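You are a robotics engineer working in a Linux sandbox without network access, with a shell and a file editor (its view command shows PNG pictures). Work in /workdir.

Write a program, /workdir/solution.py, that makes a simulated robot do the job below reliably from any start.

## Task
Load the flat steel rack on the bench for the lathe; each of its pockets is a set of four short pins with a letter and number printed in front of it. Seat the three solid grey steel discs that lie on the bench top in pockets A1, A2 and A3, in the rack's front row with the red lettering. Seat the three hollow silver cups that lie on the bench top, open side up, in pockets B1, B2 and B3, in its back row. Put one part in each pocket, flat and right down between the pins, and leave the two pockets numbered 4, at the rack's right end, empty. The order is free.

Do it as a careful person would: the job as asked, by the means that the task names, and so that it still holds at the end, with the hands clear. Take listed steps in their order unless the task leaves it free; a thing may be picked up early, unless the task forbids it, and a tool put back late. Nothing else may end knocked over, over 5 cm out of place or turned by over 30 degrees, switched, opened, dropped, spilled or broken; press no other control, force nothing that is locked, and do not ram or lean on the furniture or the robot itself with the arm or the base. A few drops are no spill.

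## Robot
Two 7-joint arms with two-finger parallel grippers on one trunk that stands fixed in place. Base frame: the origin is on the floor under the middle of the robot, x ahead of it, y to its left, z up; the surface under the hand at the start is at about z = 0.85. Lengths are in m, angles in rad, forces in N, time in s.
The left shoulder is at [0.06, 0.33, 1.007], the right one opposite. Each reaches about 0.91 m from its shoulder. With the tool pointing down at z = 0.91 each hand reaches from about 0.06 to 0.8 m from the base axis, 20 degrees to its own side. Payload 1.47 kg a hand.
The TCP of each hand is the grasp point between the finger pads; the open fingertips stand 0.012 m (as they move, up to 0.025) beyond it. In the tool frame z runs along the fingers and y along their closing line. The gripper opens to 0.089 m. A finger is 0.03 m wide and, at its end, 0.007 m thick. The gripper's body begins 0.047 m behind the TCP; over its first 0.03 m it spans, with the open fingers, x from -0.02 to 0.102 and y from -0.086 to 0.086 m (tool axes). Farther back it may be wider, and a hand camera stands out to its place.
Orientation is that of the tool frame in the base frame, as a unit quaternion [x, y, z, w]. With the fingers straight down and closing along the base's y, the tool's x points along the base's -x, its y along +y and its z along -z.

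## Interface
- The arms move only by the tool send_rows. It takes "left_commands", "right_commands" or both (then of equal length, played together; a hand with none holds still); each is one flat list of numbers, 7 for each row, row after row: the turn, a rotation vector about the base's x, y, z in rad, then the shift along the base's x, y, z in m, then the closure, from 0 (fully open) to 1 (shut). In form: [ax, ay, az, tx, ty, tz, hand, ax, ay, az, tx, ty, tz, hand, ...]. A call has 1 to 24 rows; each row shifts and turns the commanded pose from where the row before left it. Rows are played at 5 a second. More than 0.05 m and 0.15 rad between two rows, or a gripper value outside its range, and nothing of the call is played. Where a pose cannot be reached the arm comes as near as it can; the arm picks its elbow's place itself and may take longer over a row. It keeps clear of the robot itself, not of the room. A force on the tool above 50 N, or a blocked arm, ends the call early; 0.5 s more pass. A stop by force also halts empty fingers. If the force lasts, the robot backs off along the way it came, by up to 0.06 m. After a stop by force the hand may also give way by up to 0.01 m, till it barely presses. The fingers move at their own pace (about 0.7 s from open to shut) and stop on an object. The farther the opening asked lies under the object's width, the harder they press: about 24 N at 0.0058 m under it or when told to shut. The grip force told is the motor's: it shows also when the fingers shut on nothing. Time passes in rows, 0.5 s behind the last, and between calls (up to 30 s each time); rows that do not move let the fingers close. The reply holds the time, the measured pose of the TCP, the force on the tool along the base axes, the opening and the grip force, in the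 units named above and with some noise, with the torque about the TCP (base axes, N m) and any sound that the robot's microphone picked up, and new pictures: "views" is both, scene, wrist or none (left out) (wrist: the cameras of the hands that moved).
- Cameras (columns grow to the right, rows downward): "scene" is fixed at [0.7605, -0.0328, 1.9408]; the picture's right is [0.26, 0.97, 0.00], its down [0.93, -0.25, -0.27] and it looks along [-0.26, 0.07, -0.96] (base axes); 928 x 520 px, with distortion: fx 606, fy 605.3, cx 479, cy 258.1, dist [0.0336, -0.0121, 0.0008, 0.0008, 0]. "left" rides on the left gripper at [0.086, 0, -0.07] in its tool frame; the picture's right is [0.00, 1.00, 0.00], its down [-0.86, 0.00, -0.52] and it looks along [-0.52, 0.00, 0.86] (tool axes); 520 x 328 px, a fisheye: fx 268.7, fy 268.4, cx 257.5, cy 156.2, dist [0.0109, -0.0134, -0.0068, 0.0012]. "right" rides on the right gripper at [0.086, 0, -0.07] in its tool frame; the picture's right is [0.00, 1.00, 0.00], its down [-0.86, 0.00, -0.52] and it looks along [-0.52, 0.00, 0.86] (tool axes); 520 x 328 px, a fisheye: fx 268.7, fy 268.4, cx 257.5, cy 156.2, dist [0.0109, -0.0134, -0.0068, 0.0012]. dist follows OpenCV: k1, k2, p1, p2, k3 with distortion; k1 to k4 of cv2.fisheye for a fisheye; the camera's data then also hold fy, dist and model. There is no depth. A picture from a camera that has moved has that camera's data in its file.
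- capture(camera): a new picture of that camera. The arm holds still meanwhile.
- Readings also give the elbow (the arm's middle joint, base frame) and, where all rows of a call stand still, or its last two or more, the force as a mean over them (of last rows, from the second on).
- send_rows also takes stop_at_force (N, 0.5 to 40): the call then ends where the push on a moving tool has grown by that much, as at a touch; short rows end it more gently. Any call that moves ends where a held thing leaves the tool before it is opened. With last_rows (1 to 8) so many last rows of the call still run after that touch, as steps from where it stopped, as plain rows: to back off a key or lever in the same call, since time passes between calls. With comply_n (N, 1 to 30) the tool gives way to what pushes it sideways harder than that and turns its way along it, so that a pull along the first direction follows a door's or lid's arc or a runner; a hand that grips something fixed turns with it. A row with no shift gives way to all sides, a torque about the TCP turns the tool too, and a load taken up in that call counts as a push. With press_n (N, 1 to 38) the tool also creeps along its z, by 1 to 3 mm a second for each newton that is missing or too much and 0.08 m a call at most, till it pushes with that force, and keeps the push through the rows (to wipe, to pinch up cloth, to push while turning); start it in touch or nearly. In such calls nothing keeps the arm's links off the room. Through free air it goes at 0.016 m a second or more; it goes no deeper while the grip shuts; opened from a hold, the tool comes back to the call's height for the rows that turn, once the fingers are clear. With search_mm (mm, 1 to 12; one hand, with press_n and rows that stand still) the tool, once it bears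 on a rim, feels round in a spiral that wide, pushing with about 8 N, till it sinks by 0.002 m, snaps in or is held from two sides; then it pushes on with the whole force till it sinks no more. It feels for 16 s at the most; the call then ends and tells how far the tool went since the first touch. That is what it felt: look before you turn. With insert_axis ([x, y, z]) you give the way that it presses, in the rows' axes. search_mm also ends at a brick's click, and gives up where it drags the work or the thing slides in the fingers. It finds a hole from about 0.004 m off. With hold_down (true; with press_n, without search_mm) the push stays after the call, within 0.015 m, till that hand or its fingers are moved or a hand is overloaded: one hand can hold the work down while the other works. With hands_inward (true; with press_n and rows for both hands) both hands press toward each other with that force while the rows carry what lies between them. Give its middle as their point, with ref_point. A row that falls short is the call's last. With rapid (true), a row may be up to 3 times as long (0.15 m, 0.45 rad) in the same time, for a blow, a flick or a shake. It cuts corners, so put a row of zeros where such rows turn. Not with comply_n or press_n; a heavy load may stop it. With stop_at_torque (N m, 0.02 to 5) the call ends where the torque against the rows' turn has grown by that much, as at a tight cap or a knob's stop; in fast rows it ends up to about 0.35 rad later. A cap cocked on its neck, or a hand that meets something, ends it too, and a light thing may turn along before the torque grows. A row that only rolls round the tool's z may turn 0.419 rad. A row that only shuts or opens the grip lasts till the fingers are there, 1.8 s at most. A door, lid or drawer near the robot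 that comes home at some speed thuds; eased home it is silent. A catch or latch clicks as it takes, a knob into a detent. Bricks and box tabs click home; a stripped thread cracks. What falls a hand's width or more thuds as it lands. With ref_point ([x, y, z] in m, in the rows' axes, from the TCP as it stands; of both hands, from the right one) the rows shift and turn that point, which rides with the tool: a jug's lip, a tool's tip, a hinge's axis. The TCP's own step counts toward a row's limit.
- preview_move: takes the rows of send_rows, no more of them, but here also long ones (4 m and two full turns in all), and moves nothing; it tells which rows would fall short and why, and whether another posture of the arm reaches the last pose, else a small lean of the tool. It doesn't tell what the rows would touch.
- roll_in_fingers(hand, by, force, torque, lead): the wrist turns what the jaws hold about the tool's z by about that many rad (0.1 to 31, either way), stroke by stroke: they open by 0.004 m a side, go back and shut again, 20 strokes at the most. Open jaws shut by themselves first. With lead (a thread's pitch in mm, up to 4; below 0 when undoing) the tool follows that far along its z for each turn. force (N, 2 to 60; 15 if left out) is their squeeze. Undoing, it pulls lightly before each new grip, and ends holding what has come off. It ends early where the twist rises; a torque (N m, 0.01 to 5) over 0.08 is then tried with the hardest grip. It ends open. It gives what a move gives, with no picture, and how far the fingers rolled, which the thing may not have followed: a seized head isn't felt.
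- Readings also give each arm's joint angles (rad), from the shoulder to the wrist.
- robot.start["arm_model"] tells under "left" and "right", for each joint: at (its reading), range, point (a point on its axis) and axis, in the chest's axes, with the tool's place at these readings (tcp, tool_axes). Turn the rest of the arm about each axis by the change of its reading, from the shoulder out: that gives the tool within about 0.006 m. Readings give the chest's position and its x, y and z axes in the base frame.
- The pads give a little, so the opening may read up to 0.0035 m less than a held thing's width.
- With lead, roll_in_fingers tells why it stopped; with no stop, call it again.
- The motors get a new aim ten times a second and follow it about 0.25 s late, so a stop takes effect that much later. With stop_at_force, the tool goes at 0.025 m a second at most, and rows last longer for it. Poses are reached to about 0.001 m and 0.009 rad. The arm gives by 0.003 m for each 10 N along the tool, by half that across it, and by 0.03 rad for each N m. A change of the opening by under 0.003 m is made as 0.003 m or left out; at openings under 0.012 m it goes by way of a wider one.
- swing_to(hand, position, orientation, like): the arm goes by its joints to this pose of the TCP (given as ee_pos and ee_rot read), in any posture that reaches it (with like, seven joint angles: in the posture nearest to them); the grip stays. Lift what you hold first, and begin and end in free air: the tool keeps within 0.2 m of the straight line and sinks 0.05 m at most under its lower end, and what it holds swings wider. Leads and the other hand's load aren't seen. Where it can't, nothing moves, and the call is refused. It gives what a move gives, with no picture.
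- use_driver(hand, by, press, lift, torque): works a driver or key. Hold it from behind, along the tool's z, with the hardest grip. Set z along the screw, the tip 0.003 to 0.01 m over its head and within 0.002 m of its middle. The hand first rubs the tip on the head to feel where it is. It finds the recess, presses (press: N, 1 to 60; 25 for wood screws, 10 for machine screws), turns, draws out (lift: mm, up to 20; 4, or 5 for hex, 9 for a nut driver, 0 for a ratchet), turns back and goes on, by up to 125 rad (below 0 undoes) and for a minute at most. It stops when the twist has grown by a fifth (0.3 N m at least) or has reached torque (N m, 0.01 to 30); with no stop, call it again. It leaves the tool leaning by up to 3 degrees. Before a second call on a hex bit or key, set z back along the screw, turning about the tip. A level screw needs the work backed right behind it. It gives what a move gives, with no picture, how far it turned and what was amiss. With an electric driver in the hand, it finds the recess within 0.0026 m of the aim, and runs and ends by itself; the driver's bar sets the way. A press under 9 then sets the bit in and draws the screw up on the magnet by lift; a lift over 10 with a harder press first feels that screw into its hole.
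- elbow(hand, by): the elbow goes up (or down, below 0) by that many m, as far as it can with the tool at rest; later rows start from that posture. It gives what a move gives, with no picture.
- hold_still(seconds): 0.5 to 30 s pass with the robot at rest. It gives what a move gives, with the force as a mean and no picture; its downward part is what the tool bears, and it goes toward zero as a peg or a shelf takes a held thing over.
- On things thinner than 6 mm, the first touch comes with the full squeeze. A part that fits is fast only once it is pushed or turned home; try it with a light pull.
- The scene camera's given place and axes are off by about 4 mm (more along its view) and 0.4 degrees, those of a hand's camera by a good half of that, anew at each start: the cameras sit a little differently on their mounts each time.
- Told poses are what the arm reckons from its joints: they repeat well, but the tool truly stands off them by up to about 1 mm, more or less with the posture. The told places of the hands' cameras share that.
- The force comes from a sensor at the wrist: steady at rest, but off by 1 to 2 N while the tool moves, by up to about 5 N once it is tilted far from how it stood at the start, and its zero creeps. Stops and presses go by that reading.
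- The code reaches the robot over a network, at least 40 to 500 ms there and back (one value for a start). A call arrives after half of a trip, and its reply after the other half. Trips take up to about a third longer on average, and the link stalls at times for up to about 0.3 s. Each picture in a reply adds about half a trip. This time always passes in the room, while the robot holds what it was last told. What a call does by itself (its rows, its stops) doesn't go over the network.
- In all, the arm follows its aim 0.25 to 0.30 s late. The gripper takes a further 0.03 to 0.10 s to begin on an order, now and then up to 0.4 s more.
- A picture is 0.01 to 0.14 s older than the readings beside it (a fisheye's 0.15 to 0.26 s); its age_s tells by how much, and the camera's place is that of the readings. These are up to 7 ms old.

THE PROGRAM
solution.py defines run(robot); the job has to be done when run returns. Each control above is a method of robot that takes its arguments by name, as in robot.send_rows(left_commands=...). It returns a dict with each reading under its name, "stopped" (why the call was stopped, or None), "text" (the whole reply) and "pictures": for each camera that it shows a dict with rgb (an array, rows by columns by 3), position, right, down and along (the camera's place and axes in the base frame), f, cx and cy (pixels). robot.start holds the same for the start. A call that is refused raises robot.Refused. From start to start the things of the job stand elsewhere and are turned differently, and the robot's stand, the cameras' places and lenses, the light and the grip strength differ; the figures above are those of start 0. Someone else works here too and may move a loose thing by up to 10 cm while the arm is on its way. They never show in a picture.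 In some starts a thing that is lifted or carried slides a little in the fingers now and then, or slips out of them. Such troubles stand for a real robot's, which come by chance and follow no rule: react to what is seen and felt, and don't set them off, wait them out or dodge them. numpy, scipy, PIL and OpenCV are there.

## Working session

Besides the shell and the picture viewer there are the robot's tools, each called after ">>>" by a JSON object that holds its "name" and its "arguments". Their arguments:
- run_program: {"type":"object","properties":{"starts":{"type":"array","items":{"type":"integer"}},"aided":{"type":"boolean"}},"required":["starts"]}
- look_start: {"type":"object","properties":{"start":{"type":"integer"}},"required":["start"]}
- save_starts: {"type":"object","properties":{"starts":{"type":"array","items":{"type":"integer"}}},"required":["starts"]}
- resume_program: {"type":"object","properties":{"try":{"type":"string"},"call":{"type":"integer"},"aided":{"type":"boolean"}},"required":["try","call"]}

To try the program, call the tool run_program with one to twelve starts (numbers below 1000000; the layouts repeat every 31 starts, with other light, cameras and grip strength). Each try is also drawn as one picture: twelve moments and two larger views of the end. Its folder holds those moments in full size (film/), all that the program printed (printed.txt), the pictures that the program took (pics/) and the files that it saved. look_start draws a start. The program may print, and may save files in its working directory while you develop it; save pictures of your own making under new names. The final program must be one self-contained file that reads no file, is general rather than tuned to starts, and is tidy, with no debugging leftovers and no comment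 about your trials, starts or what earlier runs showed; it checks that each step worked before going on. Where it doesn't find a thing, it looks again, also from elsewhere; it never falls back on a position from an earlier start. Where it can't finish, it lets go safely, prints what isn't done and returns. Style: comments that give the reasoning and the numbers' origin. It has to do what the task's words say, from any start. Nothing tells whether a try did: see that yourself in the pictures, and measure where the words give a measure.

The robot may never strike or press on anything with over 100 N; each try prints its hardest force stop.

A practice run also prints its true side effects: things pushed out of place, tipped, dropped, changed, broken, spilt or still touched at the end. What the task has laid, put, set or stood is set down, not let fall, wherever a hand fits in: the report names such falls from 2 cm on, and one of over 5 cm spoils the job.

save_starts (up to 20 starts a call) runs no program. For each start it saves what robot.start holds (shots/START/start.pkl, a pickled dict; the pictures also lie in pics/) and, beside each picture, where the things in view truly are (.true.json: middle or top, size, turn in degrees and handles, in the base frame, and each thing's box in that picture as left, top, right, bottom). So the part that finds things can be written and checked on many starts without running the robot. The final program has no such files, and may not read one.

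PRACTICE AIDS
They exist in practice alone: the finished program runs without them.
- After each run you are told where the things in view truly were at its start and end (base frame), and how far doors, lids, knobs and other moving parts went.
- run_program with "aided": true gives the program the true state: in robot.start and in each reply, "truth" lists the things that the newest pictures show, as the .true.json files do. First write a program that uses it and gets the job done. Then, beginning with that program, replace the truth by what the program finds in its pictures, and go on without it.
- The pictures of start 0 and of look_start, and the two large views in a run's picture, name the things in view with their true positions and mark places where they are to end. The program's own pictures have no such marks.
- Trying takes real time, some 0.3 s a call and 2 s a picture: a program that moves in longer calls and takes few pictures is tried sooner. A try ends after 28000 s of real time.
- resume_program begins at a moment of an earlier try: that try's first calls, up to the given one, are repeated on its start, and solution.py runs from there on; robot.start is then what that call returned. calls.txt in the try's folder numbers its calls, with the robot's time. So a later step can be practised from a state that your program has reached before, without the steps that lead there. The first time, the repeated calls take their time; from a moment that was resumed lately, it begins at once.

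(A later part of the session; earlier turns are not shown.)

```bash
cd /workdir; for r in 011_start3 011_start12; do echo $r; grep -E "next_move|DROP|SETBACK|stray_part|read_end|plan_grip|search |left the tool|free_spot|REFUSED" runs/$r/log.txt | cut -c1-180; done
```

```text
011_start3
[8 23.6] next_move =========== cup [  19.8 -165.     1.5] t[-0. -0.] <cup err [-0.2 -0.   0.5] tilt 0> -> B3 (0.0s)
[15 39.8] plan_grip heading -0.00 z [  0.   34.3 -93.9] offset [ 0. -5. 15.] (0.3s)
[29 61.0] DROP at 0.030508356962286896
[42 75.6] stray_part cup [58.9 22.6 31. ] t[ 2.1 -0.4] <cup err [-0.1  0.6 -0. ] tilt 0> (36.9s)
[42 75.6] SETBACK load test drop
[42 75.6] next_move =========== cup [58.9 22.6 31. ] t[ 2.1 -0.4] <cup err [-0.1  0.6 -0. ] tilt 0> -> B3 (0.0s)
[51 116.0] stray_part cup [58.9 22.5 31. ] t[2.  0.3] <cup err [-0.1  0.5  0. ] tilt 0> (31.7s)
[51 116.0] plan_grip heading -1.50 z [ 34.2   2.4 -93.9] offset [-5.  -0.4 15. ] (0.2s)
[78 185.4] next_move =========== cup [-139.8 -164.9    1.5] t[-0. -0.] <cup err [0.2 0.1 0.5] tilt 0> -> B2 (0.0s)
[83 192.2] plan_grip heading -0.00 z [  0.   34.3 -93.9] offset [ 0. -5. 15.] (0.3s)
[97 212.9] DROP at -0.00305158537005975
[110 226.2] stray_part cup [-55.7  -1.2  30.6] t[ 2.4 -0.4] <cup err [-0.7  0.8 -0.4] tilt 0> (26.5s)
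[110 226.2] SETBACK load test drop
[110 226.2] next_move =========== cup [-55.7  -1.2  30.6] t[ 2.4 -0.4] <cup err [-0.7  0.8 -0.4] tilt 0> -> B2 (0.0s)
[119 261.4] stray_part cup [-56.1  -1.3  31.3] t[1.4 0.4] <cup err [-1.1  0.7  0.3] tilt 0> (23.6s)
[119 261.4] plan_grip heading -0.00 z [  0.   34.3 -93.9] offset [ 0. -5. 20.] (0.2s)
[155 325.9] next_move =========== cup [-300.1 -165.1    1.5] t[-0.  0.] <cup err [-0.1 -0.1  0.5] tilt 0> -> B1 (0.0s)
[166 348.0] plan_grip heading -0.00 z [  0.   34.3 -93.9] offset [ 0. -5. 15.] (0.2s)
[180 368.3] DROP at 0.024553087666491474
[193 381.5] stray_part cup [-162.2   21.9   30.7] t[2.1 0.2] <cup err [-0.2  0.9 -0.3] tilt 0> (26.8s)
[193 381.5] SETBACK load test drop
[193 381.5] next_move =========== cup [-162.2   21.9   30.7] t[2.1 0.2] <cup err [-0.2  0.9 -0.3] tilt 0> -> B1 (0.0s)
[202 417.4] stray_part cup [-162.1   21.8   31. ] t[1.9 0. ] <cup err [-0.1  0.8 -0. ] tilt 0> (35.4s)
[202 417.4] plan_grip heading -1.50 z [ 34.2   2.4 -93.9] offset [-5.  -0.4 15. ] (0.2s)
[226 485.8] next_move =========== disc [ 205.9 -186.1    1.5] t[ 0. -0.] <disc err [-1.1 -0.1 -0.5] tilt 0> -> A3 (0.0s)
[233 500.1] plan_grip heading -0.00 z [  0.   34.3 -93.9] offset [ 0. -5. 15.] (0.4s)
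[245 516.1]    rows right 4  [0.4762, -0.3093, 0.922] q [-0.1 -0.3  0.2  2.6  0.1  0.5  0. ] F [-0.4, -0.7, 0.2] 0.0028 3.8 !!['stopped in row 4 (right hand): the held thing left t
[252 523.8] SETBACK load the right hand was stopped in row 4 (right hand): the held thing left the tool; the commanded pose is now the measured one
[252 523.8] next_move =========== disc [-206.3 -321.3    1.5] t[-0. -0.] <disc err [-0.3  0.7 -0.5] tilt 0> -> A2 (0.0s)
[255 529.4] plan_grip heading -0.00 z [  0.   34.3 -93.9] offset [ 0. -5. 15.] (0.3s)
[269 550.7] DROP at -0.04710861077997265
[282 565.1] stray_part disc [-52.2 -53.1  22.7] t[-14.7 -10.2] <disc err [-0.2 -0.1 -0.3] tilt 19> (31.1s)
[282 565.1] SETBACK load test drop
[282 565.1] next_move =========== disc [-52.2 -53.1  22.7] t[-14.7 -10.2] <disc err [-0.2 -0.1 -0.3] tilt 19> -> A2 (0.0s)
[291 605.5] stray_part disc [-52.3 -53.2  22.8] t[-14.1 -10.3] <disc err [-0.3 -0.2 -0.2] tilt 19> (40.0s)
[291 605.5] plan_grip heading -0.05 z [ 20.7  10.4 -97.3] offset [-3.2 -1.2 15.4] (0.2s)
[315 669.2] next_move =========== disc [-409.4 -355.4    1.5] t[-0.  0.] <disc err [ 0.6  0.6 -0.5] tilt 0> -> A1 (0.0s)
[320 676.4] plan_grip heading -0.00 z [  0.   34.3 -93.9] offset [ 0. -5. 15.] (0.3s)
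[334 697.7] DROP at -0.09740488140481456
[341 705.6] SETBACK load test drop
[341 705.6] next_move =========== disc [ 214.2 -186.     2. ] t[0. 0.] <disc err [-1.8  0.   0. ] tilt 0> -> A3 (0.0s)
[344 710.3] plan_grip heading -0.00 z [  0.   34.3 -93.9] offset [ 0. -5. 15.] (0.3s)
[371 745.2] next_move =========== disc [-156.4 -145.6    2.1] t[0. 0.] <disc err [-0.4  0.4  0.1] tilt 0> -> A1 (0.0s)
[378 759.4] plan_grip heading -0.00 z [  0.   34.3 -93.9] offset [ 0. -5. 15.] (0.4s)
011_start12
[7 19.1] next_move =========== cup [  20.  -165.     1.5] t[-0.  0.] <cup err [0.  0.  0.5] tilt 0> -> B3 (0.0s)
[14 37.3] plan_grip heading -0.00 z [  0.   34.3 -93.9] offset [ 0. -5. 15.] (0.4s)
[28 60.2] DROP at 0.0224987179793973
[41 75.7] stray_part cup [55.5 -0.1 25. ] t[25.8 -0. ] <cup err [-0.5 -0.1  0. ] tilt 25> (33.4s)
[41 75.7] SETBACK load test drop
[41 75.7] next_move =========== cup [55.5 -0.1 25. ] t[25.8 -0. ] <cup err [-0.5 -0.1  0. ] tilt 25> -> B3 (0.0s)
[50 116.3] stray_part cup [55.5  0.4 24.9] t[27.  -0.4] <cup err [-0.5  0.4 -0.1] tilt 25> (28.5s)
[50 116.3] plan_grip heading 0.00 z [  0.6  73.2 -68.1] offset [ -0.1 -11.3  11.1] (0.2s)
[86 197.7] next_move =========== cup [-139.9 -164.7    1.5] t[ 0. -0.] <cup err [0.1 0.3 0.5] tilt 0> -> B2 (0.0s)
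[91 205.8] plan_grip heading -0.00 z [  0.   34.3 -93.9] offset [ 0. -5. 15.] (0.4s)
[105 228.5] DROP at -0.006110014417420083
[118 243.9] stray_part cup [-54.8  -0.   24.9] t[-24.4   0.9] <cup err [ 0.2 -0.  -0.1] tilt 25> (25.0s)
[118 243.9] SETBACK load test drop
[118 243.9] next_move =========== cup [-54.8  -0.   24.9] t[-24.4   0.9] <cup err [ 0.2 -0.  -0.1] tilt 25> -> B2 (0.0s)
[127 280.2] stray_part cup [-54.7   0.8  22.6] t[-21.8   0.4] <cup err [ 0.3  0.8 -2.4] tilt 25> (23.3s)
[127 280.2] plan_grip heading -0.00 z [  -0.7   -3.  -100. ] offset [ 0.2  4.6 25.1] (0.2s)
[154 344.9] next_move =========== cup [-300.4 -164.4    1.5] t[ 0. -0.] <cup err [-0.4  0.6  0.5] tilt 0> -> B1 (0.0s)
[159 352.7] plan_grip heading -0.00 z [  0.   34.3 -93.9] offset [ 0. -5. 15.] (0.2s)
[173 375.6] DROP at -0.002534466805351362
[186 392.4] stray_part cup [-165.9   -1.1   25.2] t[-25.7   0. ] <cup err [ 0.1 -0.1  0.2] tilt 26> (25.8s)
[186 392.4] SETBACK load test drop
[186 392.4] next_move =========== cup [-165.9   -1.1   25.2] t[-25.7   0. ] <cup err [ 0.1 -0.1  0.2] tilt 26> -> B1 (0.0s)
[195 429.8] stray_part cup [-166.    -1.3   24.9] t[-26.   -0.2] <cup err [ 0.  -0.3 -0.1] tilt 26> (33.5s)
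[195 429.8] plan_grip heading 0.28 z [ -9.8 -11.8 -98.8] offset [ 1.4  4.5 20.1] (0.2s)
[198 464.5] SETBACK load the right hand did not get where it was sent
[198 464.5] next_move =========== cup [-166.    -1.3   24.9] t[-26.   -0.2] <cup err [ 0.  -0.3 -0.1] tilt 26> -> B1 (0.0s)
[207 477.3] stray_part cup [-166.    -1.3   25. ] t[-25.9   0.1] <cup err [ 0.  -0.3 -0. ] tilt 26> (30.1s)
[207 477.3] plan_grip heading 0.47 z [-16.6 -13.9 -97.6] offset [ 2.4  7.  24.4] (0.2s)
[210 512.4] SETBACK load the right hand did not get where it was sent
[210 512.4] next_move =========== cup [-166.    -1.3   25. ] t[-25.9   0.1] <cup err [ 0.  -0.3 -0. ] tilt 26> -> B1 (0.0s)
[219 524.5] stray_part cup [-166.3   -0.7   25. ] t[-24.6   1.2] <cup err [-0.3  0.3 -0. ] tilt 26> (31.2s)
[219 524.5] plan_grip heading 0.73 z [-26.6 -17.3 -94.8] offset [ 3.9  3.1 15. ] (0.2s)
[222 560.1] SETBACK load the right hand did not get where it was sent
[222 560.1] next_move =========== cup [-166.3   -0.7   25. ] t[-24.6   1.2] <cup err [-0.3  0.3 -0. ] tilt 26> -> B1 (0.0s)
[231 572.7] stray_part cup [-166.3   -0.4   22.7] t[-22.8   0.8] <cup err [-0.3  0.6 -2.3] tilt 26> (33.2s)
[231 572.7] plan_grip heading 0.19 z [ -8.2  -5.4 -99.5] offset [ 1.3  3.2 20.3] (0.2s)
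[234 608.5] SETBACK load the right hand did not get where it was sent
[234 608.5] next_move =========== cup [-166.3   -0.4   22.7] t[-22.8   0.8] <cup err [-0.3  0.6 -2.3] tilt 26> -> B1 (0.0s)
[243 618.9] stray_part cup [-166.2   -0.2   22.8] t[-22.4   0.5] <cup err [-0.2  0.8 -2.2] tilt 26> (30.6s)
[243 618.9] plan_grip heading 0.47 z [-17.4  -7.9 -98.2] offset [ 2.6  5.5 24.8] (0.2s)
[246 653.6] SETBACK load the right hand did not get where it was sent
[246 653.6] next_move =========== cup [-166.2   -0.2   22.8] t[-22.4   0.5] <cup err [-0.2  0.8 -2.2] tilt 26> -> B1 (0.0s)
[255 664.0] stray_part cup [-166.5   -0.9   25. ] t[-24.7   1.1] <cup err [-0.5  0.1 -0. ] tilt 26> (36.3s)
[255 664.0] plan_grip heading -0.00 z [ -1.9  -8.1 -99.7] offset [ 0.3  1.7 15.7] (0.2s)
[258 698.9] SETBACK load the right hand did not get where it was sent
[292 774.3] stray_part None (48.2s)
[301 816.0] stray_part None (22.1s)
[310 849.7] stray_part None (23.3s)
[319 885.8] stray_part None (58.0s)
[328 928.9] stray_part None (59.1s)
[338 971.5] stray_part None (83.6s)
[347 1012.4] stray_part None (41.2s)
[356 1054.8] stray_part None (54.7s)
[368 1106.5] stray_part None (76.5s)
[377 1147.5] stray_part None (40.5s)
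[386 1189.2] stray_part None (40.8s)
[395 1230.6] stray_part None (33.2s)
[395 1230.6] search ended (595.5s)
[395 1230.6] next_move =========== disc [ 286.4 -131.5    2.1] t[0. 0.] <disc err [-0.6 -0.5  0.1] tilt 0> -> A3 (0.0s)
[401 1273.6] plan_grip heading -0.00 z [  0.   34.3 -93.9] offset [ 0. -5. 15.] (0.4s)
[407 1284.2] SETBACK load the disc is no longer where it was seen
[407 1284.2] next_move =========== disc [-117.5 -284.4    2. ] t[0. 0.] <disc err [ 0.5 -0.4  0. ] tilt 0> -> A2 (0.0s)
[412 1292.4] plan_grip heading -0.00 z [  0.   34.3 -93.9] offset [ 0. -5. 15.] (0.3s)
[426 1315.4] DROP at -0.10979043790678701
[433 1324.3] SETBACK load test drop
[433 1324.3] next_move =========== disc [ 286.6 -131.8    2. ] t[0. 0.] <disc err [51.6 77.2  0. ] tilt 0> -> A3 (0.0s)
[436 1329.5] next_move =========== disc [ -52.9 -184.3    2. ] t[0. 0.] <disc err [ 0.1 -0.3  0. ] tilt 180> -> A2 (0.0s)
[439 1334.7] plan_grip heading -0.00 z [  0.   34.3 -93.9] offset [ 0. -5. 15.] (0.4s)
[462 1366.1] DROP at -0.07265623078202058
[475 1381.6] stray_part disc [-48.9 -54.8  22.5] t[-10.8 -13.6] <disc err [ 0.1  0.2 -1.5] tilt 159> (23.6s)
[475 1381.6] SETBACK load test drop
[475 1381.6] next_move =========== disc [-48.9 -54.8  22.5] t[-10.8 -13.6] <disc err [ 0.1  0.2 -1.5] tilt 159> -> A2 (0.0s)
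[484 1415.8] stray_part disc [-49.3 -54.9  22.5] t[-10.5 -14.9] <disc err [-0.3  0.1 -1.5] tilt 159> (36.8s)
[484 1415.8] plan_grip heading 0.90 z [ -1.5   3.3 -99.9] offset [-2.7  1.6 25.3] (0.4s)
[521 1497.5] next_move =========== disc [ 235.6 -208.1    2.1] t[0. 0.] <disc err [0.6 0.9 0.1] tilt 0> -> A3 (0.0s)
[526 1505.0] plan_grip heading -0.50 z [ 16.4  30.1 -93.9] offset [-2.4 -4.4 15. ] (0.4s)
[540 1528.5] DROP at -0.05947988038479299
[553 1544.4] stray_part disc [ 50.5 -56.1  21.9] t[-13.6  11.5] <disc err [ 0.5 -0.1 -2.1] tilt 21> (31.9s)
[553 1544.4] SETBACK load test drop
[553 1544.4] next_move =========== disc [ 50.5 -56.1  21.9] t[-13.6  11.5] <disc err [ 0.5 -0.1 -2.1] tilt 21> -> A3 (0.0s)
[562 1584.7] stray_part disc [ 50.6 -56.1  22. ] t[-14.4  11.6] <disc err [ 0.6 -0.1 -2. ] tilt 21> (29.0s)
[562 1584.7] plan_grip heading -0.70 z [   2.4    1.7 -100. ] offset [ 1.9  2.5 25.3] (0.2s)
[589 1653.9] next_move =========== disc [-321.9 -299.6    2. ] t[0. 0.] <disc err [ 1.1 -0.6  0. ] tilt 0> -> A1 (0.0s)
[594 1662.3] plan_grip heading -0.00 z [  0.   34.3 -93.9] offset [ 0. -5. 15.] (0.4s)
[614 1697.7] free_spot [-140. -250.  -12.] (0.0s)
[623 1715.0] SETBACK load the held disc cannot be seen against the pins
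[623 1715.0] next_move =========== disc [-140.3 -224.6    2. ] t[0. 0.] <disc err [-0.3  0.4  0. ] tilt 0> -> A1 (0.0s)
[626 1718.5] plan_grip heading -0.00 z [  0.   34.3 -93.9] offset [ 0. -5. 15.] (0.4s)
[646 1754.4] free_spot [-140. -250.  -12.] (0.0s)
[655 1772.7] SETBACK load the held disc cannot be seen against the pins
[655 1772.7] next_move =========== disc [-140.7 -249.5    2. ] t[0. 0.] <disc err [-0.7  0.5  0. ] tilt 0> -> A1 (0.0s)
[658 1776.4] plan_grip heading -0.00 z [  0.   34.3 -93.9] offset [ 0. -5. 15.] (0.3s)
[678 1808.6] free_spot [-140. -250.  -12.] (0.0s)
[687 1826.7] SETBACK load the held disc cannot be seen against the pins
[687 1826.7] next_move =========== disc [-140.4 -245.5    2. ] t[0. 0.] <disc err [-0.4  0.5  0. ] tilt 0> -> A1 (0.0s)
[690 1830.3] plan_grip heading -0.00 z [  0.   34.3 -93.9] offset [ 0. -5. 15.] (0.4s)
    self.load(*self.next_move(kind))
```

```bash
cd /workdir; awk -F'[][ ]' '($2>=186 && $2<=211) || ($2>=255 && $2<=259) || ($2>=594 && $2<=616)' runs/011_start12/log.txt | cut -c1-330
```

```text
[186 392.4] look #46 right [-117.2  -81.5  130.4] (0.0s)
[186 392.4] stray_part cup [-165.9   -1.1   25.2] t[-25.7   0. ] <cup err [ 0.1 -0.1  0.2] tilt 26> (25.8s)
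[186 392.4] SETBACK load test drop
[186 392.4] next_move =========== cup [-165.9   -1.1   25.2] t[-25.7   0. ] <cup err [ 0.1 -0.1  0.2] tilt 26> -> B1 (0.0s)
[187 421.1]    rows right 2  [0.6095, 0.0162, 0.9917] q [ 0.   0.5  0.8  1.5 -0.7  1.1  1. ] F [0.5, 0.4, 0.4] 0.0769 0.0 
[189 422.4] look #47 right [-164.8  -55.7  129.7] (0.1s)
[189 422.4] flat_parts none (0.2s)
[190 424.7]    rows right 2  [0.5839, 0.0673, 0.992] q [ 0.2  0.5  0.8  1.5 -0.7  1.1  1.1] F [0.5, -0.4, 0.4] 0.0769 0.0 
[192 426.1] look #48 right [-215.7  -81.3  130.1] (0.0s)
[193 428.3]    rows right 3  [0.5846, -0.0331, 0.9918] q [-0.2  0.3  0.8  1.8 -0.6  0.9  0.9] F [0.6, 0.5, 0.1] 0.0769 0.0 
[195 429.8] look #49 right [-115.1  -81.   130.3] (0.1s)
[195 429.8] stray_part cup [-166.    -1.3   24.9] t[-26.   -0.2] <cup err [ 0.  -0.3 -0.1] tilt 26> (33.5s)
[195 429.8] plan_grip heading 0.28 z [ -9.8 -11.8 -98.8] offset [ 1.4  4.5 20.1] (0.2s)
[196 462.2]    rows right 5  [0.6626, 0.0052, 0.9908] q [ 0.3  1.   0.7  0.6 -0.5  1.6  0.4] F [0.1, -0.1, -0.1] 0.0769 0.1 
[197 463.4]    rows right 1  [0.6628, 0.0051, 0.9918] q [ 0.3  1.   0.7  0.6 -0.5  1.6  0.4] F [0.2, -0.2, 0.2] 0.0769 0.1 
[198 464.5]    rows right 1  [0.6628, 0.0051, 0.9917] q [ 0.3  1.   0.7  0.6 -0.5  1.6  0.4] F [0.2, -0.4, 0.3] 0.0769 0.0 
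[198 464.5] SETBACK load the right hand did not get where it was sent
[198 464.5] next_move =========== cup [-166.    -1.3   24.9] t[-26.   -0.2] <cup err [ 0.  -0.3 -0.1] tilt 26> -> B1 (0.0s)
[199 467.1]    rows right 4  [0.6093, 0.0177, 0.9909] q [ 0.   0.5  0.8  1.5 -0.7  1.   1. ] F [0.8, 0.1, 0.4] 0.0769 0.1 
[201 468.5] look #50 right [-166.1  -55.9  128.9] (0.1s)
[201 468.5] flat_parts none (0.3s)
[202 471.6]    rows right 2  [0.5828, 0.0677, 0.9921] q [ 0.1  0.5  0.8  1.5 -0.7  1.1  1.1] F [0.5, -0.4, -0.3] 0.0769 0.0 
[204 473.0] look #51 right [-216.   -81.8  131. ] (0.1s)
[205 475.9]    rows right 3  [0.5838, -0.0317, 0.9919] q [-0.2  0.3  0.9  1.8 -0.6  0.9  0.9] F [0.7, -0.2, 0.3] 0.0769 0.0 
[207 477.3] look #52 right [-116.6  -81.5  129.8] (0.1s)
[207 477.3] stray_part cup [-166.    -1.3   25. ] t[-25.9   0.1] <cup err [ 0.  -0.3 -0. ] tilt 26> (30.1s)
[207 477.3] plan_grip heading 0.47 z [-16.6 -13.9 -97.6] offset [ 2.4  7.  24.4] (0.2s)
[208 510.1]    rows right 5  [0.6676, 0.0046, 0.9924] q [ 0.3  1.1  0.5  0.4 -0.3  1.7  0.2] F [0.3, -0.7, 0.5] 0.0769 0.1 
[209 511.3]    rows right 1  [0.6675, 0.0051, 0.9916] q [ 0.3  1.1  0.5  0.4 -0.3  1.7  0.2] F [-0.1, -0.4, 0.6] 0.0769 0.0 
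[210 512.4]    rows right 1  [0.6675, 0.0051, 0.9915] q [ 0.3  1.1  0.5  0.4 -0.3  1.7  0.2] F [0.1, -0.4, 0.6] 0.0769 0.0 
[210 512.4] SETBACK load the right hand did not get where it was sent
[210 512.4] next_move =========== cup [-166.    -1.3   25. ] t[-25.9   0.1] <cup err [ 0.  -0.3 -0. ] tilt 26> -> B1 (0.0s)
[211 514.3]    rows right 4  [0.61, 0.0167, 0.9919] q [ 0.3  0.4  0.4  1.5 -0.5  1.   0.9] F [1.0, 0.3, 0.6] 0.0769 0.1 
[255 664.0] look #64 right [-116.4  -80.5  129.8] (0.1s)
[255 664.0] stray_part cup [-166.5   -0.9   25. ] t[-24.7   1.1] <cup err [-0.5  0.1 -0. ] tilt 26> (36.3s)
[255 664.0] plan_grip heading -0.00 z [ -1.9  -8.1 -99.7] offset [ 0.3  1.7 15.7] (0.2s)
[256 696.6]    rows right 4  [0.661, 0.0056, 0.9919] q [ 0.5  1.   0.1  0.5 -0.1  1.7  0.5] F [-0.7, -0.3, 0.3] 0.0769 0.1 
[257 697.8]    rows right 1  [0.6611, 0.0056, 0.992] q [ 0.5  1.   0.1  0.5 -0.1  1.7  0.5] F [-0.5, -0.4, 0.0] 0.0769 0.1 
[258 698.9]    rows right 1  [0.6611, 0.0056, 0.9919] q [ 0.5  1.   0.1  0.5 -0.1  1.7  0.5] F [-0.5, -0.2, 0.2] 0.0769 0.0 
[258 698.9] SETBACK load the right hand did not get where it was sent
[259 700.1]    rows left 1  [0.148, 0.6485, 1.102] q [-0.5 -0.6 -0.5  2.1 -0.3  1.6  0.3] F [-0.1, -0.2, 0.3] 0.0888 0.0 
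[594 1662.3] look #154 right [-321.6 -354.4  130.4] (0.1s)
[594 1662.3] flat_parts 0.92 disc [-323.1 -298.6    2. ] t[0. 0.] <disc err [-0.1  0.4  0. ] tilt 0> (0.4s)
[594 1662.3] plan_grip heading -0.00 z [  0.   34.3 -93.9] offset [ 0. -5. 15.] (0.4s)
[595 1665.2]    rows right 2  [0.3615, 0.1746, 0.9914] q [ 0.8  0.3  0.4  1.7 -0.5  1.1  1.4] F [0.4, -0.3, 0.6] 0.0764 0.0 
[596 1667.0]    rows right 4  [0.3618, 0.1748, 0.9208] q [ 0.8  0.4  0.4  1.8 -0.6  0.9  1.5] F [0.4, -0.3, 1.0] 0.0764 0.1 
[598 1668.4] look #155 right [-323.5 -303.4   59.1] (0.1s)
[598 1668.4] locate 0.92 disc [-323.  -298.9    0.8] t[-0.1 -0. ] <disc err [-0.   0.1 -1.2] tilt 0> (0.1s)
[599 1670.2]    rows right 1  [0.3615, 0.174, 0.9211] q [ 0.8  0.4  0.4  1.8 -0.6  1.   1.5] F [0.4, -0.4, 1.1] 0.0764 0.0 
[601 1671.6] look #156 right [-322.7 -303.4   59.1] (0.0s)
[601 1671.6] locate 0.92 disc [-322.9 -299.3    0.3] t[-0.2  0. ] <disc err [ 0.1 -0.3 -1.7] tilt 0> (0.0s)
[602 1674.9]    rows right 9 {'stop_at_force': 6.0} [0.3602, 0.1739, 0.8784] q [ 0.8  0.4  0.4  1.8 -0.6  0.9  1.5] F [0.7, -0.7, 1.0] 0.0764 0.2 
[604 1676.3] look #157 right [-322.6 -304.7   16.7] (0.1s)
[604 1676.3] locate 0.89 disc [-322.4 -299.7    0.4] t[-0.   0.1] <disc err [ 0.6 -0.7 -1.6] tilt 0> (0.1s)
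[605 1679.0]    rows right 1  [0.3604, 0.174, 0.8787] q [ 0.8  0.4  0.4  1.8 -0.6  0.9  1.5] F [0.2, -1.1, 1.4] 0.0596 21.1 
[606 1681.4]    rows right 7  [0.36, 0.1743, 0.9563] q [ 0.8  0.3  0.4  1.8 -0.5  1.   1.4] F [0.6, -0.5, -5.6] 0.0596 21.1 
[607 1684.2]    rows right 9  [0.5099, 0.0177, 0.9568] q [ 0.5  0.2  0.3  2.  -0.4  0.8  1. ] F [0.3, -0.3, -4.8] 0.0596 20.4 
[608 1686.1]    rows right 5  [0.6109, 0.0159, 0.956] q [ 0.4  0.4  0.2  1.6 -0.4  0.9  0.8] F [0.1, -0.6, -5.4] 0.0596 20.7 
[610 1687.4] look #158 right [-164.2  -54.7   94.2] (0.1s)
[610 1687.4] locate 0.78 disc [-165.4  -50.    76.8] t[-0.4 -0.5] <disc err [ 0.6 -2.  -2.2] tilt 1> (0.1s)
[610 1687.4] fit_rack [ 0.2 -0.2 -0.7  0.3  1.4 -0.9] (0.0s)
[611 1692.5]    rows right 20 {'stop_at_force': 6.0} [0.6099, 0.0162, 0.9107] q [ 0.4  0.5  0.2  1.7 -0.4  0.8  0.9] F [-0.7, -0.7, -3.9] 0.0596 21.3 !!["stopped in row 18 (right hand): the force on the tool changed by as much as was asked; the commanded pose now lies on the row's line, as far along as the tool got"]
[613 1693.9] look #159 right [-164.7  -55.3   48.7] (0.1s)
[613 1693.9] locate 0.32 disc [-161.   -53.1   25.7] t[-0.3 -0.5] <disc err [ 5.  -2.1 -6.3] tilt 53> (0.1s)
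[613 1693.9] locate 0.40 disc [-171.4  -56.5   28.9] t[-8.9 -0.3] <disc err [-5.4 -5.5 -3.1] tilt 53> (1.6s)
[613 1693.9] fit_rack [ 0.4 -0.3 -1.  -0.   0.7 -0.9] (0.0s)
[614 1697.7] free_spot [-140. -250.  -12.] (0.0s)
[615 1699.4]    rows right 4  [0.6107, 0.0165, 0.9576] q [ 0.4  0.4  0.2  1.6 -0.4  0.9  0.8] F [0.2, -0.6, -5.2] 0.0596 20.6 
[616 1702.1]    rows right 9  [0.4096, -0.0104, 0.9561] q [ 0.5 -0.1  0.3  2.3 -0.3  0.8  1. ] F [0.3, -0.7, -5.1] 0.0596 21.1 
```

```bash
cd /workdir; wc -l dev/core.py; sed -n 1,330p dev/core.py
```

```text
1180 dev/core.py
"""Load the lathe rack: steel discs into pockets A1-A3, silver cups into B1-B3.

The scene camera finds the rack and the parts roughly. A hand camera then finds
each part exactly and, once it is held over its pocket, measures it against the
pins in one and the same picture, so that the camera's mounting error cancels.
The part is lowered until the plate is felt, and is looked at again afterwards.

Once the rack is found, everything is reckoned in the rack's frame: the origin in
the middle of the plate's top, x to the right along the rows, y from row A to row
B, z up. A pose is (x, y, z, tilt about x, tilt about y, turn about z).
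"""
from dataclasses import dataclass, field
from itertools import product

import cv2
import numpy as np
from scipy.optimize import linear_sum_assignment
from scipy.spatial.transform import Rotation

RIGHT, AHEAD, UP = np.eye(3)

# The rack and the parts, as measured (m). The plate lies on a bench 0.85 m high.
PLATE_THICKNESS = 0.012
PLATE_IN_BASE = 0.850 + PLATE_THICKNESS
BENCH = -PLATE_THICKNESS
PLATE_HALF = np.array([0.228, 0.104])
POCKETS = {f"{row}{i + 1}": np.array([-0.165 + 0.11 * i, y, 0.0])
           for row, y in (("A", -0.05), ("B", 0.05)) for i in range(4)}
# Hexagonal pins on a pocket's diagonals, a flat towards it: 2 mm of play all round.
PIN_OFFSET, PIN_RADIUS, PIN_HEIGHT = 0.038, 0.006, 0.017
RADIUS, CHAMFER = 0.030, 0.001
HEIGHT = {"disc": 0.028, "cup": 0.027}
BORE_RADIUS, CUP_FLOOR = 0.025, 0.007
# The back row comes first, so that nothing has to be carried over a filled pocket.
WANTED = {"cup": ("B1", "B2", "B3"), "disc": ("A1", "A2", "A3")}

# Pointing straight down, a hand cannot reach the back row. Leaning by this much (rad)
# it can, and its camera, on the far side, then looks almost straight down.
LEAN = 0.35
LEAN_LIMITS = -0.21, 1.08  # beyond these the gripper's body would come down on the bench
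# From the arm model: the TCP lies 0.247 m along the tool from the wrist's axis and
# 0.076 m beside it, and the wrist gets at most 0.649 m from the shoulder.
WRIST_BACK, WRIST_ASIDE = 0.247, 0.076
STRETCH_MIN, STRETCH_MAX = 0.20, 0.642
AJAR = 0.14  # closure for a gap of 76 mm: 8 mm free on each side of a part
# The TCP from a part's middle: the fingertips then end 4 mm above the part's foot,
# and halfway between the front and back pins.
GRIP = np.array([0.0, -0.005, 0.015])
HOVER = 0.042  # above the grip, which leaves the fingertips 18 mm over the part
HEADROOM = 0.014  # under a carried part; no more, so that a slip does no harm
LOOKOUT = 0.13  # height of the TCP for travelling empty and for overviews
CAMERA_AHEAD = 0.055  # of the TCP, at the usual lean
LANE = -0.15  # parts are carried along this line, just clear of the plate's front
# From these places a hand camera covers the rack and the bench before it.
SEARCH_SPOTS = [np.array([x, y, 0.0]) for x, y in (
    (0.36, -0.16), (0.36, -0.29), (0.18, -0.29), (0.18, -0.16), (0.11, 0.01), (0.0, -0.16), (0.0, -0.29),
    (-0.11, 0.01), (-0.18, -0.16), (-0.18, -0.29), (-0.36, -0.29), (-0.36, -0.16))]
TOUCH = 6.0  # N; well above the 1 to 2 N that the sensor is off by while moving

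FAINT = 2.0  # an edge this many times as strong as the picture's noise counts half
# Outlines score 0.6 to 0.9 on a part in plain view and up to about 0.4 on clutter.
SEEN, SURE = 0.45, 0.54  # for a part where one is expected, and anywhere else
EDGES_MET = 0.35  # share of a fitted outline that has to lie on edges; clutter gives 0.25


class Setback(Exception):
    """A step did not work; the job goes on from what is seen next."""


# --------------------------------------------------------------------- geometry

def level(angle):
    """Horizontal unit vectors at these angles from the x axis."""
    angle = np.asarray(angle, float)
    return np.stack([np.cos(angle), np.sin(angle), np.zeros_like(angle)], -1)


def turn(vector):
    return Rotation.from_rotvec(vector).as_matrix()


def turn_between(axes, goal):
    return Rotation.from_matrix(goal @ axes.T).as_rotvec()


def wrap(angle):
    return (angle + np.pi) % (2 * np.pi) - np.pi


def size(vector):
    return np.linalg.norm(vector, axis=-1)


def pose_at(point, axis=UP):
    """The pose of a round part with this middle and axis."""
    about = np.cross(UP, axis)
    return np.r_[point, about[:2] * np.arctan2(size(about), axis[2]) / max(size(about), 1e-9), 0.0]


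def axes_of(pose):
    return turn([pose[3], pose[4], 0.0]) @ turn(pose[5] * UP)


def to_world(pose, points):
    return points @ axes_of(pose).T + pose[:3]


def to_local(pose, points):
    return (points - pose[:3]) @ axes_of(pose)


def grid(*ranges):
    """All combinations of the values -half ... half, for each (half, step) given."""
    lines = [np.arange(-round(half / step), round(half / step) + 1) * step for half, step in ranges]
    return np.stack(np.meshgrid(*lines, indexing="ij"), -1).reshape(-1, len(lines))


def tool(heading=0.0, lean=LEAN):
    """Tool axes: camera ahead, fingers down and leaning ahead, all turned left by heading."""
    return turn(heading * UP) @ turn(lean * RIGHT) @ np.column_stack([AHEAD, RIGHT, -UP])


def heading_of(vector):
    return np.arctan2(-vector[0], vector[1])


def off_plate(point):
    """Horizontal distance from the plate's edge, below 0 over the plate."""
    return (np.abs(point[..., :2]) - PLATE_HALF).max(-1)


PIN_ANGLES = np.tile(np.radians([45, 135, 225, 315]), len(POCKETS))
PINS = np.repeat(list(POCKETS.values()), 4, axis=0) + PIN_OFFSET * level(PIN_ANGLES)
ROUND = level(np.arange(60) * np.pi / 30)
ROUND_WAYS = np.cross(UP, ROUND)


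@dataclass(eq=False)
class Part:
    kind: str
    pose: np.ndarray
    failed: list = field(default_factory=list)  # headings from which a grip did not work

    @property
    def axis(self):
        return axes_of(self.pose)[:, 2]

    @property
    def foot(self):
        return self.pose[:3] - HEIGHT[self.kind] / 2 * self.axis

    @property
    def tilt(self):
        return size(self.pose[3:5])

    @property
    def on_side(self):
        return self.tilt > np.arctan2(RADIUS, HEIGHT[self.kind] / 2)  # past its tipping point

    @property
    def rise(self):
        """How far it reaches above and below its middle."""
        return HEIGHT[self.kind] / 2 * abs(np.cos(self.tilt)) + RADIUS * np.sin(self.tilt)

    @property
    def lowest(self):
        return self.pose[2] - self.rise

    @property
    def highest(self):
        return self.pose[2] + self.rise

    def sits_in(self, pocket):
        """A part caught on a pin tilts by 0.28 rad or more, with its foot 8 mm or more up."""
        offset = self.foot - POCKETS[pocket]
        return size(offset[:2]) < 0.006 and offset[2] < 0.005 and self.tilt < 0.12

    @property
    def done(self):
        return any(self.sits_in(pocket) for pocket in WANTED[self.kind])


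# --------------------------------------------------------------------- pictures

def sample(image, pixels):
    return cv2.remap(image, pixels.astype(np.float32), None, cv2.INTER_LINEAR,
                     borderMode=cv2.BORDER_REPLICATE)


def edge_field(gx, gy, faint):
    """Edges as vectors up to 1 long at twice their normal's angle. That drops their sign
    and colour, as it must: bare metal may mirror anything."""
    xx, yy, xy = (gx * gx).sum(-1), (gy * gy).sum(-1), (gx * gy).sum(-1)
    return np.float32(np.dstack([xx - yy, 2 * xy]) / (xx + yy + faint ** 2)[..., None])


class View:
    """A picture, its gradients and its camera."""

    def __init__(self, picture):
        self.lens = picture
        self.origin = np.array(picture["position"], float)
        self.axes = Rotation.from_matrix([picture[k] for k in ("right", "down", "along")]).as_matrix()
        self.rgb = np.asarray(picture["rgb"], np.float32)
        # Grey steel may be just as bright as its own shadow and differ from it only in hue. So
        # brightness and two hues each count in units of their own noise, whatever the light.
        # The scene camera is smoothed less: a pin is only 7 pixels wide there.
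        blur = 1.0 if picture["model"] == "fisheye" else 0.7
        smooth = np.dstack([cv2.GaussianBlur(self.rgb @ np.float32(mix), (0, 0), blur + more)
                            for mix, more in (([1, 1, 1], 0), ([1, 0, -1], 0.5), ([1, -2, 1], 0.5))])
        gx, gy = cv2.Sobel(smooth, -1, 1, 0), cv2.Sobel(smooth, -1, 0, 1)
        noise = np.float32(np.percentile(np.hypot(gx, gy), 35, axis=(0, 1)) + 0.4)
        self.gx, self.gy = gx / noise, gy / noise
        self.edges = edge_field(self.gx, self.gy, FAINT)

    def refer_to(self, frame):
        """Reckon the camera's place in the given frame from now on."""
        self.origin, self.axes = to_local(frame, self.origin), self.axes @ axes_of(frame)
        return self

    def project(self, points):
        """OpenCV's lens models, cut off outside the field of view where they fold back."""
        k = self.lens["dist"]
        x, y, z = np.moveaxis((points - self.origin) @ self.axes.T, -1, 0)
        if self.lens["model"] == "fisheye":
            r = np.hypot(x, y) + 1e-12
            angle = np.minimum(np.arctan2(r, z), 1.35)
            s = angle * angle
            gain = angle * (1 + s * (k[0] + s * (k[1] + s * (k[2] + s * k[3])))) / r
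            u, v = gain * x, gain * y
        else:
            x, y = np.clip(np.array([x, y]) / np.maximum(z, 1e-3), -1.5, 1.5)
            s = x * x + y * y
            gain = 1 + s * (k[0] + s * (k[1] + s * k[4]))
            u = gain * x + 2 * k[2] * x * y + k[3] * (s + 2 * x * x)
            v = gain * y + 2 * k[3] * x * y + k[2] * (s + 2 * y * y)
        return np.stack([self.lens["f"] * u + self.lens["cx"], self.lens["fy"] * v + self.lens["cy"]], -1)

    def shows(self, pixels, margin=2):
        return ((pixels > margin) & (pixels < np.array(self.rgb.shape[1::-1]) - 1 - margin)).all(-1)

    def trace(self, pose, outline):
        """The pixels of an outline at this pose, and its normals in the picture."""
        points = to_world(pose, outline[0])
        pixels = self.project(points)
        step = self.project(points + 1e-4 * outline[1] @ axes_of(pose).T) - pixels
        step /= size(step)[:, None] + 1e-12
        return pixels, np.stack([-step[:, 1], step[:, 0]], -1).astype(np.float32)

    def face(self, top):
        """The colours within the rim of a part whose top is there."""
        return sample(self.rgb, self.project(top + np.arange(0.012, 0.0255, 0.002)[:, None, None] * ROUND))

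    def match(self, pixels, normals):
        """Near 1 where a clear edge runs along the outline, below 0 where one crosses it."""
        edges, (nx, ny) = sample(self.edges, pixels), normals.T
        return (edges[..., 0] * (nx * nx - ny * ny) + edges[..., 1] * 2 * nx * ny) * self.shows(pixels)


class Plan:
    """A picture's edges laid onto a square of a level plane, where circles are round."""

    def __init__(self, view, middle, half, cell):
        self.view, self.cell = view, cell
        line = grid((half, cell))[:, 0]
        self.points = middle + line[None, :, None] * RIGHT + line[:, None, None] * AHEAD
        pixels = np.float32(view.project(self.points))
        gx, gy = sample(view.gx, pixels), sample(view.gy, pixels)
        dx, dy = np.gradient(pixels, axis=1), np.gradient(pixels, axis=0)
        scale = np.sqrt(np.abs(dx[..., :1] * dy[..., 1:] - dx[..., 1:] * dy[..., :1])) + 1e-9
        ex, ey = ((gx * d[..., :1] + gy * d[..., 1:]) / scale for d in (dx, dy))
        self.edges = edge_field(ex, ey, 2 * FAINT) * view.shows(pixels)[..., None]

    def rings(self, radius, width):
        """For each cell, how well the edges at that radius run round it (up to 1)."""
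        x, y = np.meshgrid(*[grid((radius + 3 * width, self.cell))[:, 0]] * 2)
        band = np.exp(-0.5 * ((np.hypot(x, y) - radius) / width) ** 2)
        angle = 2 * np.arctan2(y, x)
        return sum(cv2.filter2D(self.edges[..., i], -1, np.float32(band * wave(angle) / band.sum()),
                                borderType=cv2.BORDER_CONSTANT) for i, wave in enumerate((np.cos, np.sin)))

    def tops(self, score, least, most):
        """The best places for a part's top, at least a radius apart. Steel is grey: its colour
        channels differ by a tenth at most, those of a round rust stain by a half."""
        found = []
        while score.max() > least and len(found) < most:
            top = self.points[np.unravel_index(score.argmax(), score.shape)]
            score = np.where(size(self.points - top) < RADIUS, -1, score)
            colour = self.view.face(top).mean((0, 1))
            if np.ptp(colour) < 0.25 * colour.mean():
                found.append(top)
        return found


# A shape gives the edges that show from an eye, as points and directions in its own frame.

def rack_shape(eye):
    """Of each pin: the foot of the faces towards the eye, the top of the others, and
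    the two upright edges between them."""
    angles = PIN_ANGLES[:, None] + np.arange(6) * np.pi / 3
    normals, ways = level(angles), level(angles + np.pi / 2)
    middles = PINS[:, None] + PIN_RADIUS * normals
    facing = ((eye - middles) * normals).sum(-1) > 0
    rims = middles + np.where(facing, 0, PIN_HEIGHT)[..., None] * UP
    from_aside = size((eye - PINS)[:, :2]) > 0.25 * eye[2]
    corners = (middles + PIN_RADIUS * np.tan(np.pi / 6) * ways)[
        (facing != np.roll(facing, -1, axis=1)) & from_aside[:, None]]
    points = [(rims + s * PIN_RADIUS * ways).reshape(-1, 3) for s in (-0.25, 0.25)]
    points += [corners + s * PIN_HEIGHT * UP for s in (0.3, 0.7)]
    return (np.concatenate(points),
            np.concatenate([ways.reshape(-1, 3)] * 2 + [np.tile(UP, (len(corners), 1))] * 2))


def arcs(*circles):
    """An outline of level circles, each given as (radius, height, which points show)."""
    return np.concatenate([np.array([radius * ROUND + z * UP, ROUND_WAYS])[:, np.broadcast_to(shown, len(ROUND))]
                           for radius, z, shown in circles], axis=1)


def body_shape(eye, half):
    """The chamfered edge of each end, as far as it shows, and the wall's two straight edges."""
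    facing = ROUND @ eye / RADIUS
    ends = arcs(*[(RADIUS - CHAMFER, end * half, end * eye[2] > half) for end in (1, -1)],
                *[(RADIUS, end * (half - CHAMFER), facing > 1.1) for end in (1, -1)])
    if size(eye[:2]) < RADIUS + 0.4 * abs(eye[2]):  # the wall is seen edge-on
        return ends
    sides = RADIUS * level(np.arctan2(eye[1], eye[0]) + np.arccos(RADIUS / size(eye[:2])) * np.array([1, -1]))
    points = (sides[:, None] + np.linspace(-0.8, 0.8, 9)[:, None] * half * UP).reshape(-1, 3)
    return np.concatenate([ends, [points, np.tile(UP, (len(points), 1))]], axis=1)
```

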